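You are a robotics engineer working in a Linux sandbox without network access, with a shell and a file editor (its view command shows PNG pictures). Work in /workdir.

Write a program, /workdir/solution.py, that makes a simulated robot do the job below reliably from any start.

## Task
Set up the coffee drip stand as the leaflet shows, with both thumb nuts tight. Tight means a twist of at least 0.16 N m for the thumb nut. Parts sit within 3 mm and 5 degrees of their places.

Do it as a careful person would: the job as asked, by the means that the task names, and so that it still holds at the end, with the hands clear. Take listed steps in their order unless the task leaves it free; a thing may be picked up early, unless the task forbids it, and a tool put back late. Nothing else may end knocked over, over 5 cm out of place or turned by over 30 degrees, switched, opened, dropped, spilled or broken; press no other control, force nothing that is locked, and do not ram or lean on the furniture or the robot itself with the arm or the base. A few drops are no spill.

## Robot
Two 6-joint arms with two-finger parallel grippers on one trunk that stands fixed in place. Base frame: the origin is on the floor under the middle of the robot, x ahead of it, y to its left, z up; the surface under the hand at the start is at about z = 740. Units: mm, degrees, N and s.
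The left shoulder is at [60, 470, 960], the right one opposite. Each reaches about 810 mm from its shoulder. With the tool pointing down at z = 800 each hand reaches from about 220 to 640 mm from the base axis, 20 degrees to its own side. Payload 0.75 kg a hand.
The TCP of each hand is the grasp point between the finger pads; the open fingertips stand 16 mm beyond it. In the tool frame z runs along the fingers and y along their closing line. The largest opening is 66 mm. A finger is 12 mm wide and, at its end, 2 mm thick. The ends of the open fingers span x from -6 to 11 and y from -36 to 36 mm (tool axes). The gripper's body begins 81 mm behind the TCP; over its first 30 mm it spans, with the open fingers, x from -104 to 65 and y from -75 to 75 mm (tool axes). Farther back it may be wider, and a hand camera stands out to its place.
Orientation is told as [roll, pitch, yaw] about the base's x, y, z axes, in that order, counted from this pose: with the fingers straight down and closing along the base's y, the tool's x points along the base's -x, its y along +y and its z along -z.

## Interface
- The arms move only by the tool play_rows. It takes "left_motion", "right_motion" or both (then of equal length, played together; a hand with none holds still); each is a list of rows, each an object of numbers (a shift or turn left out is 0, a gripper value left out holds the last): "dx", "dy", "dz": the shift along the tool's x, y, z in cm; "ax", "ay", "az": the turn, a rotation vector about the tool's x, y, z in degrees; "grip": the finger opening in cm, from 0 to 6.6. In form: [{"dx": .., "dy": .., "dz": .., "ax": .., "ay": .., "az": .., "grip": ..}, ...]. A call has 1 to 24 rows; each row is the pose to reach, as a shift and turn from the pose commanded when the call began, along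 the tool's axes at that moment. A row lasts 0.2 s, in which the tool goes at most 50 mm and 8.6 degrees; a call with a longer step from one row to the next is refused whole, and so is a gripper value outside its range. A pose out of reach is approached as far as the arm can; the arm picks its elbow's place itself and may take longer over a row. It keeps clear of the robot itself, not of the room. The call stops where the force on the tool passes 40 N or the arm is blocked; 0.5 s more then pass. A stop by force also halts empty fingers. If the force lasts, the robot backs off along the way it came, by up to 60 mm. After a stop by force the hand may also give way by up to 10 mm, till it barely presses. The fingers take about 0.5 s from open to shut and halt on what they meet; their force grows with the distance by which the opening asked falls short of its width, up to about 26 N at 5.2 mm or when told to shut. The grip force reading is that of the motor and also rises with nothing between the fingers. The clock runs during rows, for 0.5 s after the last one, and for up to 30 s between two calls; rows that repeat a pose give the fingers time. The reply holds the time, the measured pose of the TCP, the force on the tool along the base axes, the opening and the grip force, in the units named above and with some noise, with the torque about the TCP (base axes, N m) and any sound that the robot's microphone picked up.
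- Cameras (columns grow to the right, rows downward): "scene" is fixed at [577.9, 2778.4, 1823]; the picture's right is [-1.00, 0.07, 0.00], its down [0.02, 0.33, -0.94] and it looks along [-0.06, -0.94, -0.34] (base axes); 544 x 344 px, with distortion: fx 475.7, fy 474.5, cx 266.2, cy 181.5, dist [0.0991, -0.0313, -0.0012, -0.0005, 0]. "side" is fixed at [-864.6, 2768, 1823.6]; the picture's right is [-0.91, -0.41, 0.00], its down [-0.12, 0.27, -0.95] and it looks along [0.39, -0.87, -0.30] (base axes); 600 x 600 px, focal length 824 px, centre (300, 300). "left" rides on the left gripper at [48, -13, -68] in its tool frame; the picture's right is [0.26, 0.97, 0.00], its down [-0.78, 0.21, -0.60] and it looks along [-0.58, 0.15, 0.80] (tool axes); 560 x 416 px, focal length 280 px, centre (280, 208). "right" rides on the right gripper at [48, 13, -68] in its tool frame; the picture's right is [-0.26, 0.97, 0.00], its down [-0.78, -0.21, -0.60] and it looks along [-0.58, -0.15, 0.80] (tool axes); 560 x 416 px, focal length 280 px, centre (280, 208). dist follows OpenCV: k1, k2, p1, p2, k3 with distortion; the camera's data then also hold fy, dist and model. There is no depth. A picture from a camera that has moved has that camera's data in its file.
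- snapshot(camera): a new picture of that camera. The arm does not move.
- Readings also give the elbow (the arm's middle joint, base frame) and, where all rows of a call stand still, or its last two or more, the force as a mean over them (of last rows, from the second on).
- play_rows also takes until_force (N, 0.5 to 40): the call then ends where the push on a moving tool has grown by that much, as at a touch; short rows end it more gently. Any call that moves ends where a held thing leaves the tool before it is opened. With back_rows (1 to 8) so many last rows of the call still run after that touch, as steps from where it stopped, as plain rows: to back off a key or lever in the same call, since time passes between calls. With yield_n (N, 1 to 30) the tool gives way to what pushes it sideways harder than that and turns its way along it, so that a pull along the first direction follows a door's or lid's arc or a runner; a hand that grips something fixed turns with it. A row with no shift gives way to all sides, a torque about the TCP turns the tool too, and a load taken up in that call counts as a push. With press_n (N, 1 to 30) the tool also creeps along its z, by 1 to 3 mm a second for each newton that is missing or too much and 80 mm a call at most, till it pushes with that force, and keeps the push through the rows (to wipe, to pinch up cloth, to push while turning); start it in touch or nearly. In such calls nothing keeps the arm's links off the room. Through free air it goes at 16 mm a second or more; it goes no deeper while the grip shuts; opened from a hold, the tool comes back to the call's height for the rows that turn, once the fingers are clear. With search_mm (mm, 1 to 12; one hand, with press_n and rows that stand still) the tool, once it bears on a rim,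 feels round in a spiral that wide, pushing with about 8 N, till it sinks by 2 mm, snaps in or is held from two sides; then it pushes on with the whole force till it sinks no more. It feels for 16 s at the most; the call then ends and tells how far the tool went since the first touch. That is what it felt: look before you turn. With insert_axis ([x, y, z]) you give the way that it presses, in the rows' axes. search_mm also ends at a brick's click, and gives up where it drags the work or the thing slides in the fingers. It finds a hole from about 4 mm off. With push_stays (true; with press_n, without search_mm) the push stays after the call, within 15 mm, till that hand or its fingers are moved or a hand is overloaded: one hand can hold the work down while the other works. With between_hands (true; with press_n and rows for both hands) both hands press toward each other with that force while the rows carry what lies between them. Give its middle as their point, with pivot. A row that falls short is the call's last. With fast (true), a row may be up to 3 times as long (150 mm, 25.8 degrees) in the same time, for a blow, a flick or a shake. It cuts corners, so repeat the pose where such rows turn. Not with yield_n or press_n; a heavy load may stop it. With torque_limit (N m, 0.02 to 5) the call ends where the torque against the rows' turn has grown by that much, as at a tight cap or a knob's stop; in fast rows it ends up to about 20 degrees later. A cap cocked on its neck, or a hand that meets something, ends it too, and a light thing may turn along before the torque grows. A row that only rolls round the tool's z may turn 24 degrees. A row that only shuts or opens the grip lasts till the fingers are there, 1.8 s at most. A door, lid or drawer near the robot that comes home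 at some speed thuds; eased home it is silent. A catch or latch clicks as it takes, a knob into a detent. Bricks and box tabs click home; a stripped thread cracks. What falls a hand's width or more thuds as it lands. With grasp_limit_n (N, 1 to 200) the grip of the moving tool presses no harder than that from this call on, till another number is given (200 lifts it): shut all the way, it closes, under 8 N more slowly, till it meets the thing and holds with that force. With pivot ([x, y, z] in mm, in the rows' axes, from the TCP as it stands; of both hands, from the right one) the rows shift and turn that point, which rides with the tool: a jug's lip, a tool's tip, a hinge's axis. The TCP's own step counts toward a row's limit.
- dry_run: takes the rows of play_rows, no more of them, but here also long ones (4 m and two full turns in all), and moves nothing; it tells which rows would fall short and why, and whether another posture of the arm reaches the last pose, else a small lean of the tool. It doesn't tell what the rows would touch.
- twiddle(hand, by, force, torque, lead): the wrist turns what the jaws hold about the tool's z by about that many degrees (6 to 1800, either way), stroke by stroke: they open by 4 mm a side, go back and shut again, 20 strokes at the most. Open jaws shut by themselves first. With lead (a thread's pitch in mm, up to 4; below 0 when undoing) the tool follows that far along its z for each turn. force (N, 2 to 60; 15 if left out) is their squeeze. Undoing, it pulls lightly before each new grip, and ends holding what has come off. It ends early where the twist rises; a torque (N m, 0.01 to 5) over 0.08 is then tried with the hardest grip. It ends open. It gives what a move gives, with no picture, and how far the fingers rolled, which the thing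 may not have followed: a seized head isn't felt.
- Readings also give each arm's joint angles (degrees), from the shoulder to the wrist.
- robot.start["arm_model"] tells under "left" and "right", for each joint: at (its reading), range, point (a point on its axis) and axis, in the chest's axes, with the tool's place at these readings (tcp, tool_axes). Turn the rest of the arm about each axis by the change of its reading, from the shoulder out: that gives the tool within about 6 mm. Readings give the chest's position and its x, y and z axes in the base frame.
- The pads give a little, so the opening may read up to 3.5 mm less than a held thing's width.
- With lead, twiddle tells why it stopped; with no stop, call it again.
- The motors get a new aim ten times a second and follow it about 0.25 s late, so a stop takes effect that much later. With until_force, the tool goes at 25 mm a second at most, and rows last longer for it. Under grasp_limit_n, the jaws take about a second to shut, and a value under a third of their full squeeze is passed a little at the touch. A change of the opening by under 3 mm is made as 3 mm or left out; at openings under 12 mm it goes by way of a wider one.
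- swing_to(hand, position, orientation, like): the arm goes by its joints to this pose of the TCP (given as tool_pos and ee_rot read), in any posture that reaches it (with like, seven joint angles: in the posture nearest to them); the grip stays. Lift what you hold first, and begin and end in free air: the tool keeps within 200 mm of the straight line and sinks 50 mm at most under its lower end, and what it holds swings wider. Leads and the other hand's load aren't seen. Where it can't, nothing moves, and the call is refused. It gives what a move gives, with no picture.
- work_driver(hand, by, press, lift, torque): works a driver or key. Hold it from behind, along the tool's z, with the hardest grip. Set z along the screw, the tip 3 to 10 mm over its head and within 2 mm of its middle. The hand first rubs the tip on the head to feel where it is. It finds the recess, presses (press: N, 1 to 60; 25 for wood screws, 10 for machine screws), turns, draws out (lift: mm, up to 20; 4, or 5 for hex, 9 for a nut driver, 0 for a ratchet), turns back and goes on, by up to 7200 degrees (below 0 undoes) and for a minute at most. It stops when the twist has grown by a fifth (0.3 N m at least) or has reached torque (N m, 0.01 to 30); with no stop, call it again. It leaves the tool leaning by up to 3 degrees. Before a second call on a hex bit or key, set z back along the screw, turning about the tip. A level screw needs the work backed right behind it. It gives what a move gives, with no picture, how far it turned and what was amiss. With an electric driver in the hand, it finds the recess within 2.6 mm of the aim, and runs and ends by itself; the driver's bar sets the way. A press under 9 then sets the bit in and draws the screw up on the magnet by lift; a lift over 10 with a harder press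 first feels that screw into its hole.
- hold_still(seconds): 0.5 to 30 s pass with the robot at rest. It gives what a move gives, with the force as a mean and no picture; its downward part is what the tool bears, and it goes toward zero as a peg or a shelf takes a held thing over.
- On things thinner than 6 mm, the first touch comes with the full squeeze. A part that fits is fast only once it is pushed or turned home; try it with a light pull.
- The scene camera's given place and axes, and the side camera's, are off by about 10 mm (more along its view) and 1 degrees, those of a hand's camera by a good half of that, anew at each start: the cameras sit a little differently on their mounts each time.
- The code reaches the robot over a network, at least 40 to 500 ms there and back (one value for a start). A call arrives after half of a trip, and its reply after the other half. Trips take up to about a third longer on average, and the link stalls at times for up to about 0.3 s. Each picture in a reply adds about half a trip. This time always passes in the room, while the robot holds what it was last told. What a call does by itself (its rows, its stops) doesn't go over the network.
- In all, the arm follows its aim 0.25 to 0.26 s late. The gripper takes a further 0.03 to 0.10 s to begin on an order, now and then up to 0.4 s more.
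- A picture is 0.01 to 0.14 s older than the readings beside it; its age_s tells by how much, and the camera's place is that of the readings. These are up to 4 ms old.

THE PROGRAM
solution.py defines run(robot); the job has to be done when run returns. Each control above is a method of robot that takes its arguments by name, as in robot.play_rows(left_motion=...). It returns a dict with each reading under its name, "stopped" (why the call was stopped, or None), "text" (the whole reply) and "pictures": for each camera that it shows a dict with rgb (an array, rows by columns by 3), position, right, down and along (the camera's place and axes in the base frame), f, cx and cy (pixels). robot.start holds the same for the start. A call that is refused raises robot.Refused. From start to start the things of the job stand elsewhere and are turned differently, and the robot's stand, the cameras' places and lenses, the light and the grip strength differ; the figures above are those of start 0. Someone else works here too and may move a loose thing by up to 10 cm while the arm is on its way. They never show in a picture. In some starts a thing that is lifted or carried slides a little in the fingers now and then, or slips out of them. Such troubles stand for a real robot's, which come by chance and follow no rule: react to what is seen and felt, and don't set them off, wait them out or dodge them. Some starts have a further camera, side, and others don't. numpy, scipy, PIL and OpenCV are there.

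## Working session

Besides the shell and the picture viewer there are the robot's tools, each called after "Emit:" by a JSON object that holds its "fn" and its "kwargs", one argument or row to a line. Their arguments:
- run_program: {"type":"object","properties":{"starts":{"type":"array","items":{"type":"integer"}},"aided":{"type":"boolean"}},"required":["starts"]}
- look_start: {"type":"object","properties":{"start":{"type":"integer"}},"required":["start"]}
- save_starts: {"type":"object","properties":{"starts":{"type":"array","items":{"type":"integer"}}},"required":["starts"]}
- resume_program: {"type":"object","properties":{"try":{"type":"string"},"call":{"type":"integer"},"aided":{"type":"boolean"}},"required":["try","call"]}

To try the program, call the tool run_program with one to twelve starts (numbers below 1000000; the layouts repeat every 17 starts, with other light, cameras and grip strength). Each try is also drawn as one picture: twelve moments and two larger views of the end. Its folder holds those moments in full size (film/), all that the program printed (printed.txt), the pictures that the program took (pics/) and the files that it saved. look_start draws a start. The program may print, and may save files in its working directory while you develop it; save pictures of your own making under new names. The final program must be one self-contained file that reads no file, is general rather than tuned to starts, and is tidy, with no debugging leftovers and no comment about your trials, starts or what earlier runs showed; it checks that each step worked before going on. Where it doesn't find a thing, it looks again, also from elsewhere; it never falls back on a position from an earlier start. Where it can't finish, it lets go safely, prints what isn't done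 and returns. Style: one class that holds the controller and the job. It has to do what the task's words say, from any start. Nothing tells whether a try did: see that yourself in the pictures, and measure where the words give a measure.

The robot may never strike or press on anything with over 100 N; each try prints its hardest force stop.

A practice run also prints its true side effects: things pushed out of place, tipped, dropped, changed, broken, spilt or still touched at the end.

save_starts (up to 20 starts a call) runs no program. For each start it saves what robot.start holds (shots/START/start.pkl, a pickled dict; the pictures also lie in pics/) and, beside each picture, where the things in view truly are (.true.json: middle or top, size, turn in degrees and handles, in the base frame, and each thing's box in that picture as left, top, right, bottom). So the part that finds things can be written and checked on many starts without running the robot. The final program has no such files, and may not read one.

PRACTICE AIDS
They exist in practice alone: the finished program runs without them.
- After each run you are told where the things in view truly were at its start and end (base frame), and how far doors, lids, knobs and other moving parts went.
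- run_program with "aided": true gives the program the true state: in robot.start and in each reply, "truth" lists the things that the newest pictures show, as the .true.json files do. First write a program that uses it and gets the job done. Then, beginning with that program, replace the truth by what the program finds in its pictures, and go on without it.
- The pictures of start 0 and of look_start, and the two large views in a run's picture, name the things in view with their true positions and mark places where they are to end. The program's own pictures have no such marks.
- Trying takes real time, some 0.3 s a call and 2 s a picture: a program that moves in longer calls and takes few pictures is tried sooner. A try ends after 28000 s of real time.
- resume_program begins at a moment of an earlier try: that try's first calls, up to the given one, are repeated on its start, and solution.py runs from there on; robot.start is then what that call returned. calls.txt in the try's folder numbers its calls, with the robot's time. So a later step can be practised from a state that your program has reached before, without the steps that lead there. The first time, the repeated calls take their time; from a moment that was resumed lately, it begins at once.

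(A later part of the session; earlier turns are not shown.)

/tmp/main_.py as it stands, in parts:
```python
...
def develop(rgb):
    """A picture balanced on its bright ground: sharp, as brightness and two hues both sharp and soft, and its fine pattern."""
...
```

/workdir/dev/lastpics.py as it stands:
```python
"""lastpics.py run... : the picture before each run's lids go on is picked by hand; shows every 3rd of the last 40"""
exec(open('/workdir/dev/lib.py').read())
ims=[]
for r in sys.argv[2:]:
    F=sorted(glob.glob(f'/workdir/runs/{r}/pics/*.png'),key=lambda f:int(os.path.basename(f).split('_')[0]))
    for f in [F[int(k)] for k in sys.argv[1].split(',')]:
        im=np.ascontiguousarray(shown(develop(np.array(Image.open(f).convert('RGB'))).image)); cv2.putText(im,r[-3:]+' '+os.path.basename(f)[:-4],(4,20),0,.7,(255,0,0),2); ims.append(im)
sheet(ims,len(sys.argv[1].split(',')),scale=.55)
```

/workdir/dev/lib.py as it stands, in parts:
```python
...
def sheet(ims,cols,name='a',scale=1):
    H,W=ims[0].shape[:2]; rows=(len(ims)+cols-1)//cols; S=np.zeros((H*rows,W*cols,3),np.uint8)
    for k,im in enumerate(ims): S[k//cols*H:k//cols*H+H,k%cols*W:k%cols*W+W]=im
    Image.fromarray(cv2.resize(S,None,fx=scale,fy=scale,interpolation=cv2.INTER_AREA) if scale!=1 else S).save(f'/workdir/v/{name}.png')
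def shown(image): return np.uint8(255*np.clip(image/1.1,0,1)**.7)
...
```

View /workdir/v/last032.png

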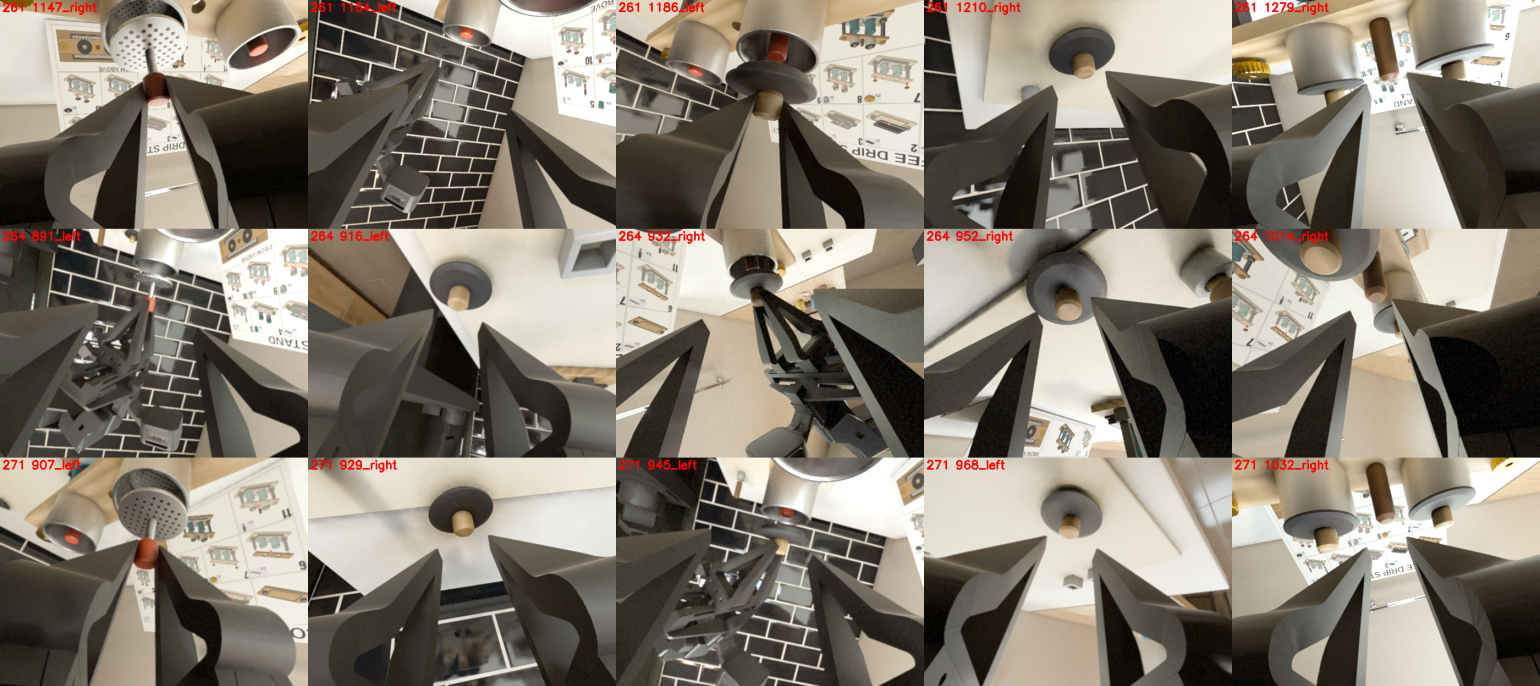

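```bash
cd /workdir && python3 dev/lastpics.py -32,-31,-30,-29,-28,-27,-26,-25,-24,-23,-22,-21,-20,-19,-18 032_start264 >/dev/null; python3 - <<'E'
exec(open('/workdir/dev/lib.py').read())
def pics(r): return sorted(glob.glob(f'/workdir/runs/{r}/pics/*.png'),key=lambda f:int(os.path.basename(f).split('_')[0]))
ims=[]
for f in pics('032_start264')[-32:-12]:
    im=np.ascontiguousarray(shown(develop(np.array(Image.open(f).convert('RGB'))).image)); cv2.putText(im,os.path.basename(f)[:-4],(4,20),0,.7,(255,0,0),2); ims.append(im)
sheet(ims,5,scale=.55)
os.system('cp /workdir/v/a.png /workdir/v/d264.png')
ims=[]
for f in [f for f in pics('032_start271') if 340<int(os.path.basename(f).split('_')[0])<480][-20:]:
    im=np.ascontiguousarray(shown(develop(np.array(Image.open(f).convert('RGB'))).image)); cv2.putText(im,os.path.basename(f)[:-4],(4,20),0,.7,(255,0,0),2); ims.append(im)
sheet(ims,5,scale=.55)
os.system('cp /workdir/v/a.png /workdir/v/p271.png')
E
grep -n -i "stop\|force" runs/032_start256/calls.txt | head; grep -c "left the tool" runs/032_start*/printed.txt
```

```text
runs/032_start255/printed.txt:0
runs/032_start256/printed.txt:0
runs/032_start257/printed.txt:3
runs/032_start259/printed.txt:1
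runs/032_start260/printed.txt:0
runs/032_start261/printed.txt:0
runs/032_start262/printed.txt:0
runs/032_start264/printed.txt:0
runs/032_start266/printed.txt:0
runs/032_start267/printed.txt:3
runs/032_start269/printed.txt:1
runs/032_start271/printed.txt:0
```

View /workdir/v/d264.png

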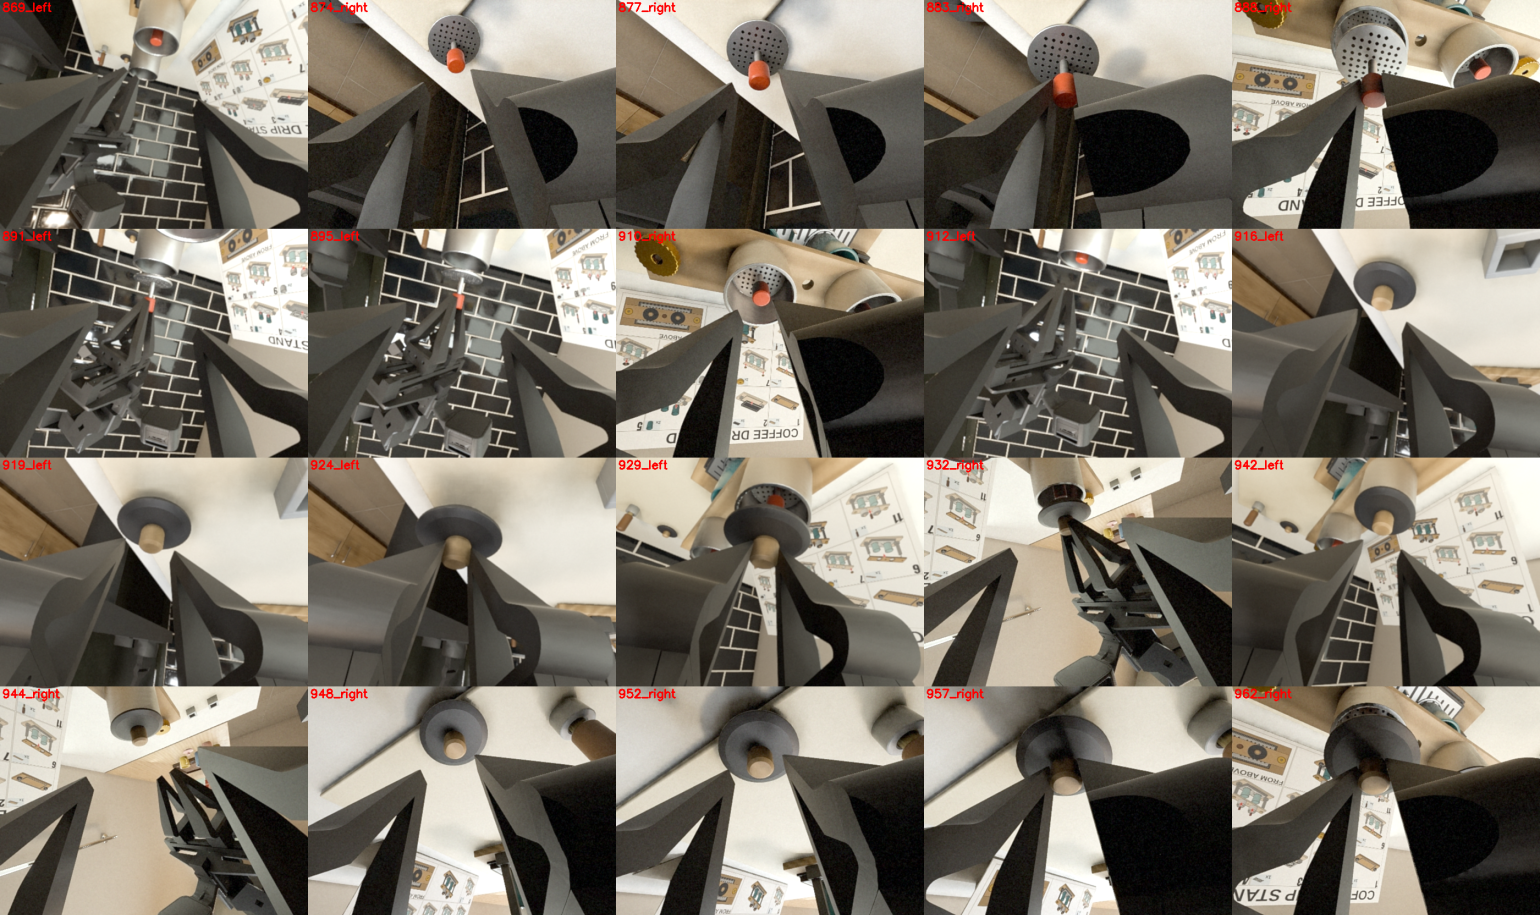

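View /workdir/v/p271.png

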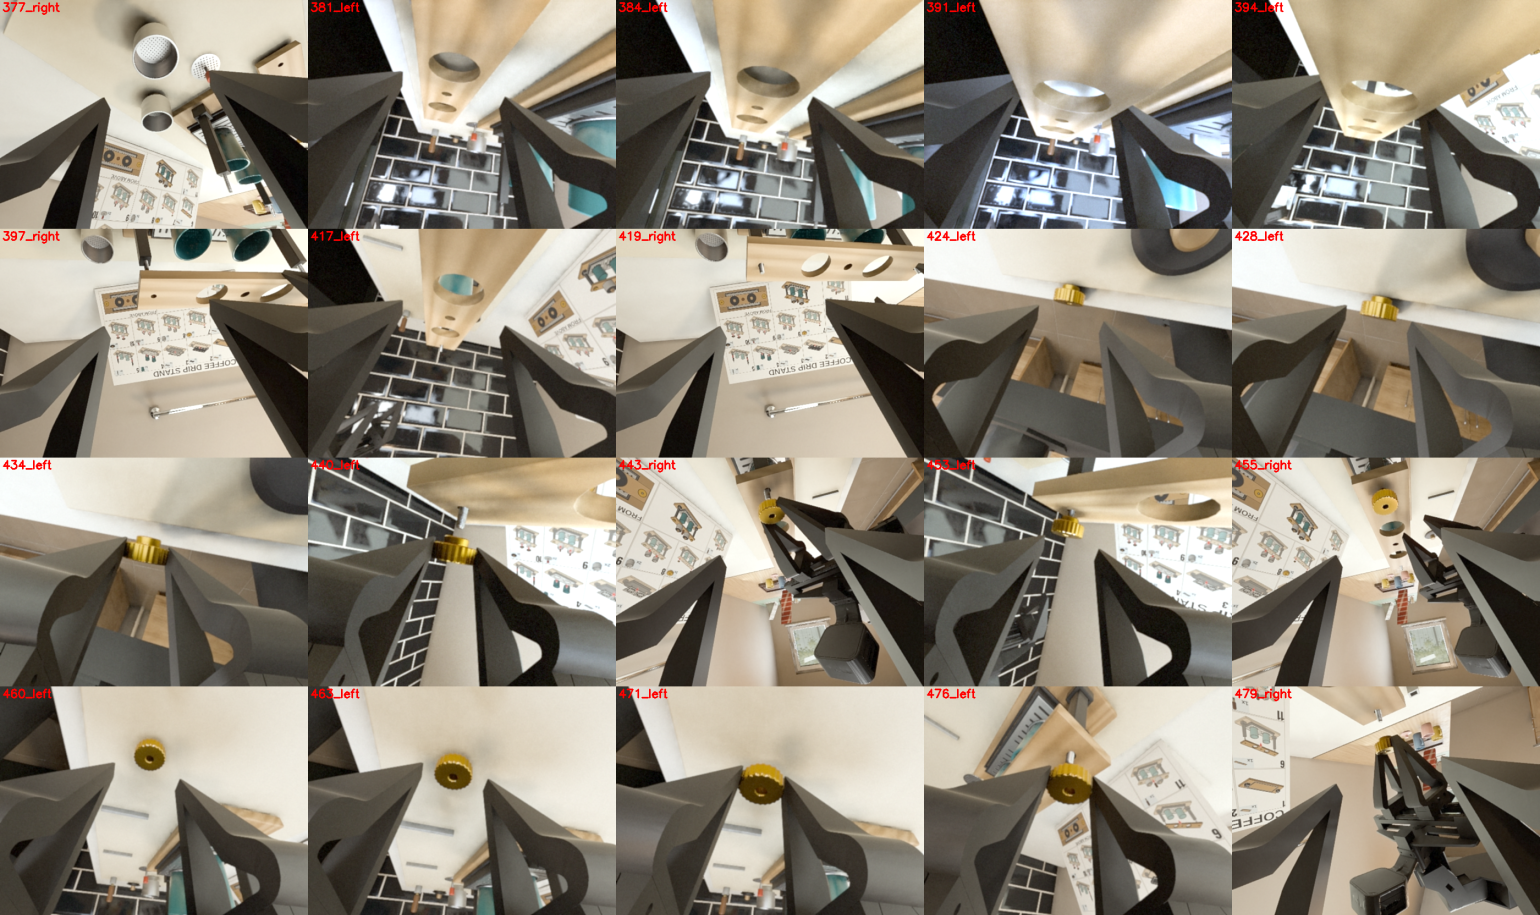

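View /workdir/runs/032_start256/film.png

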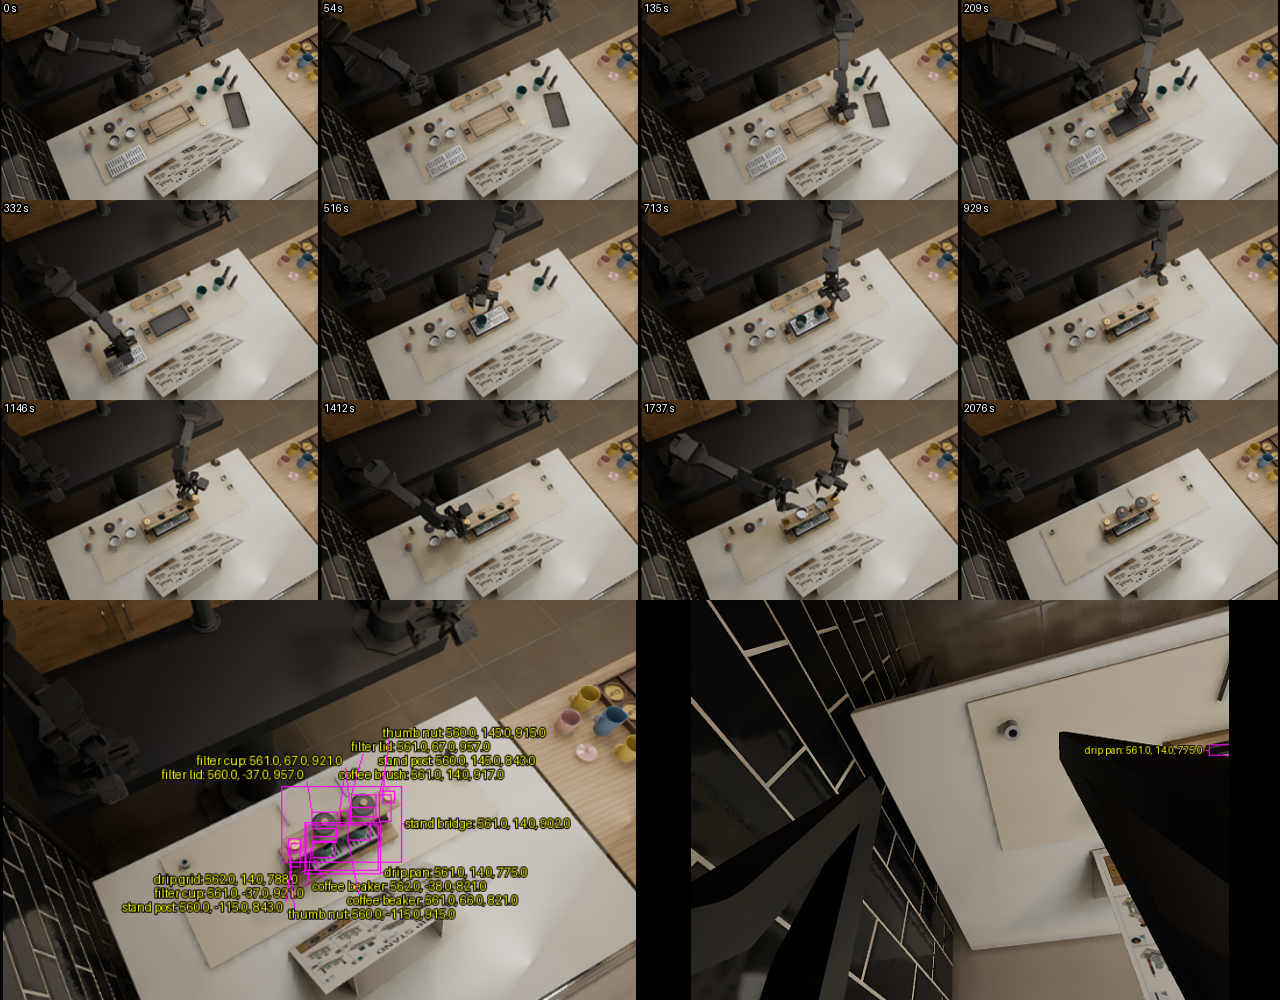

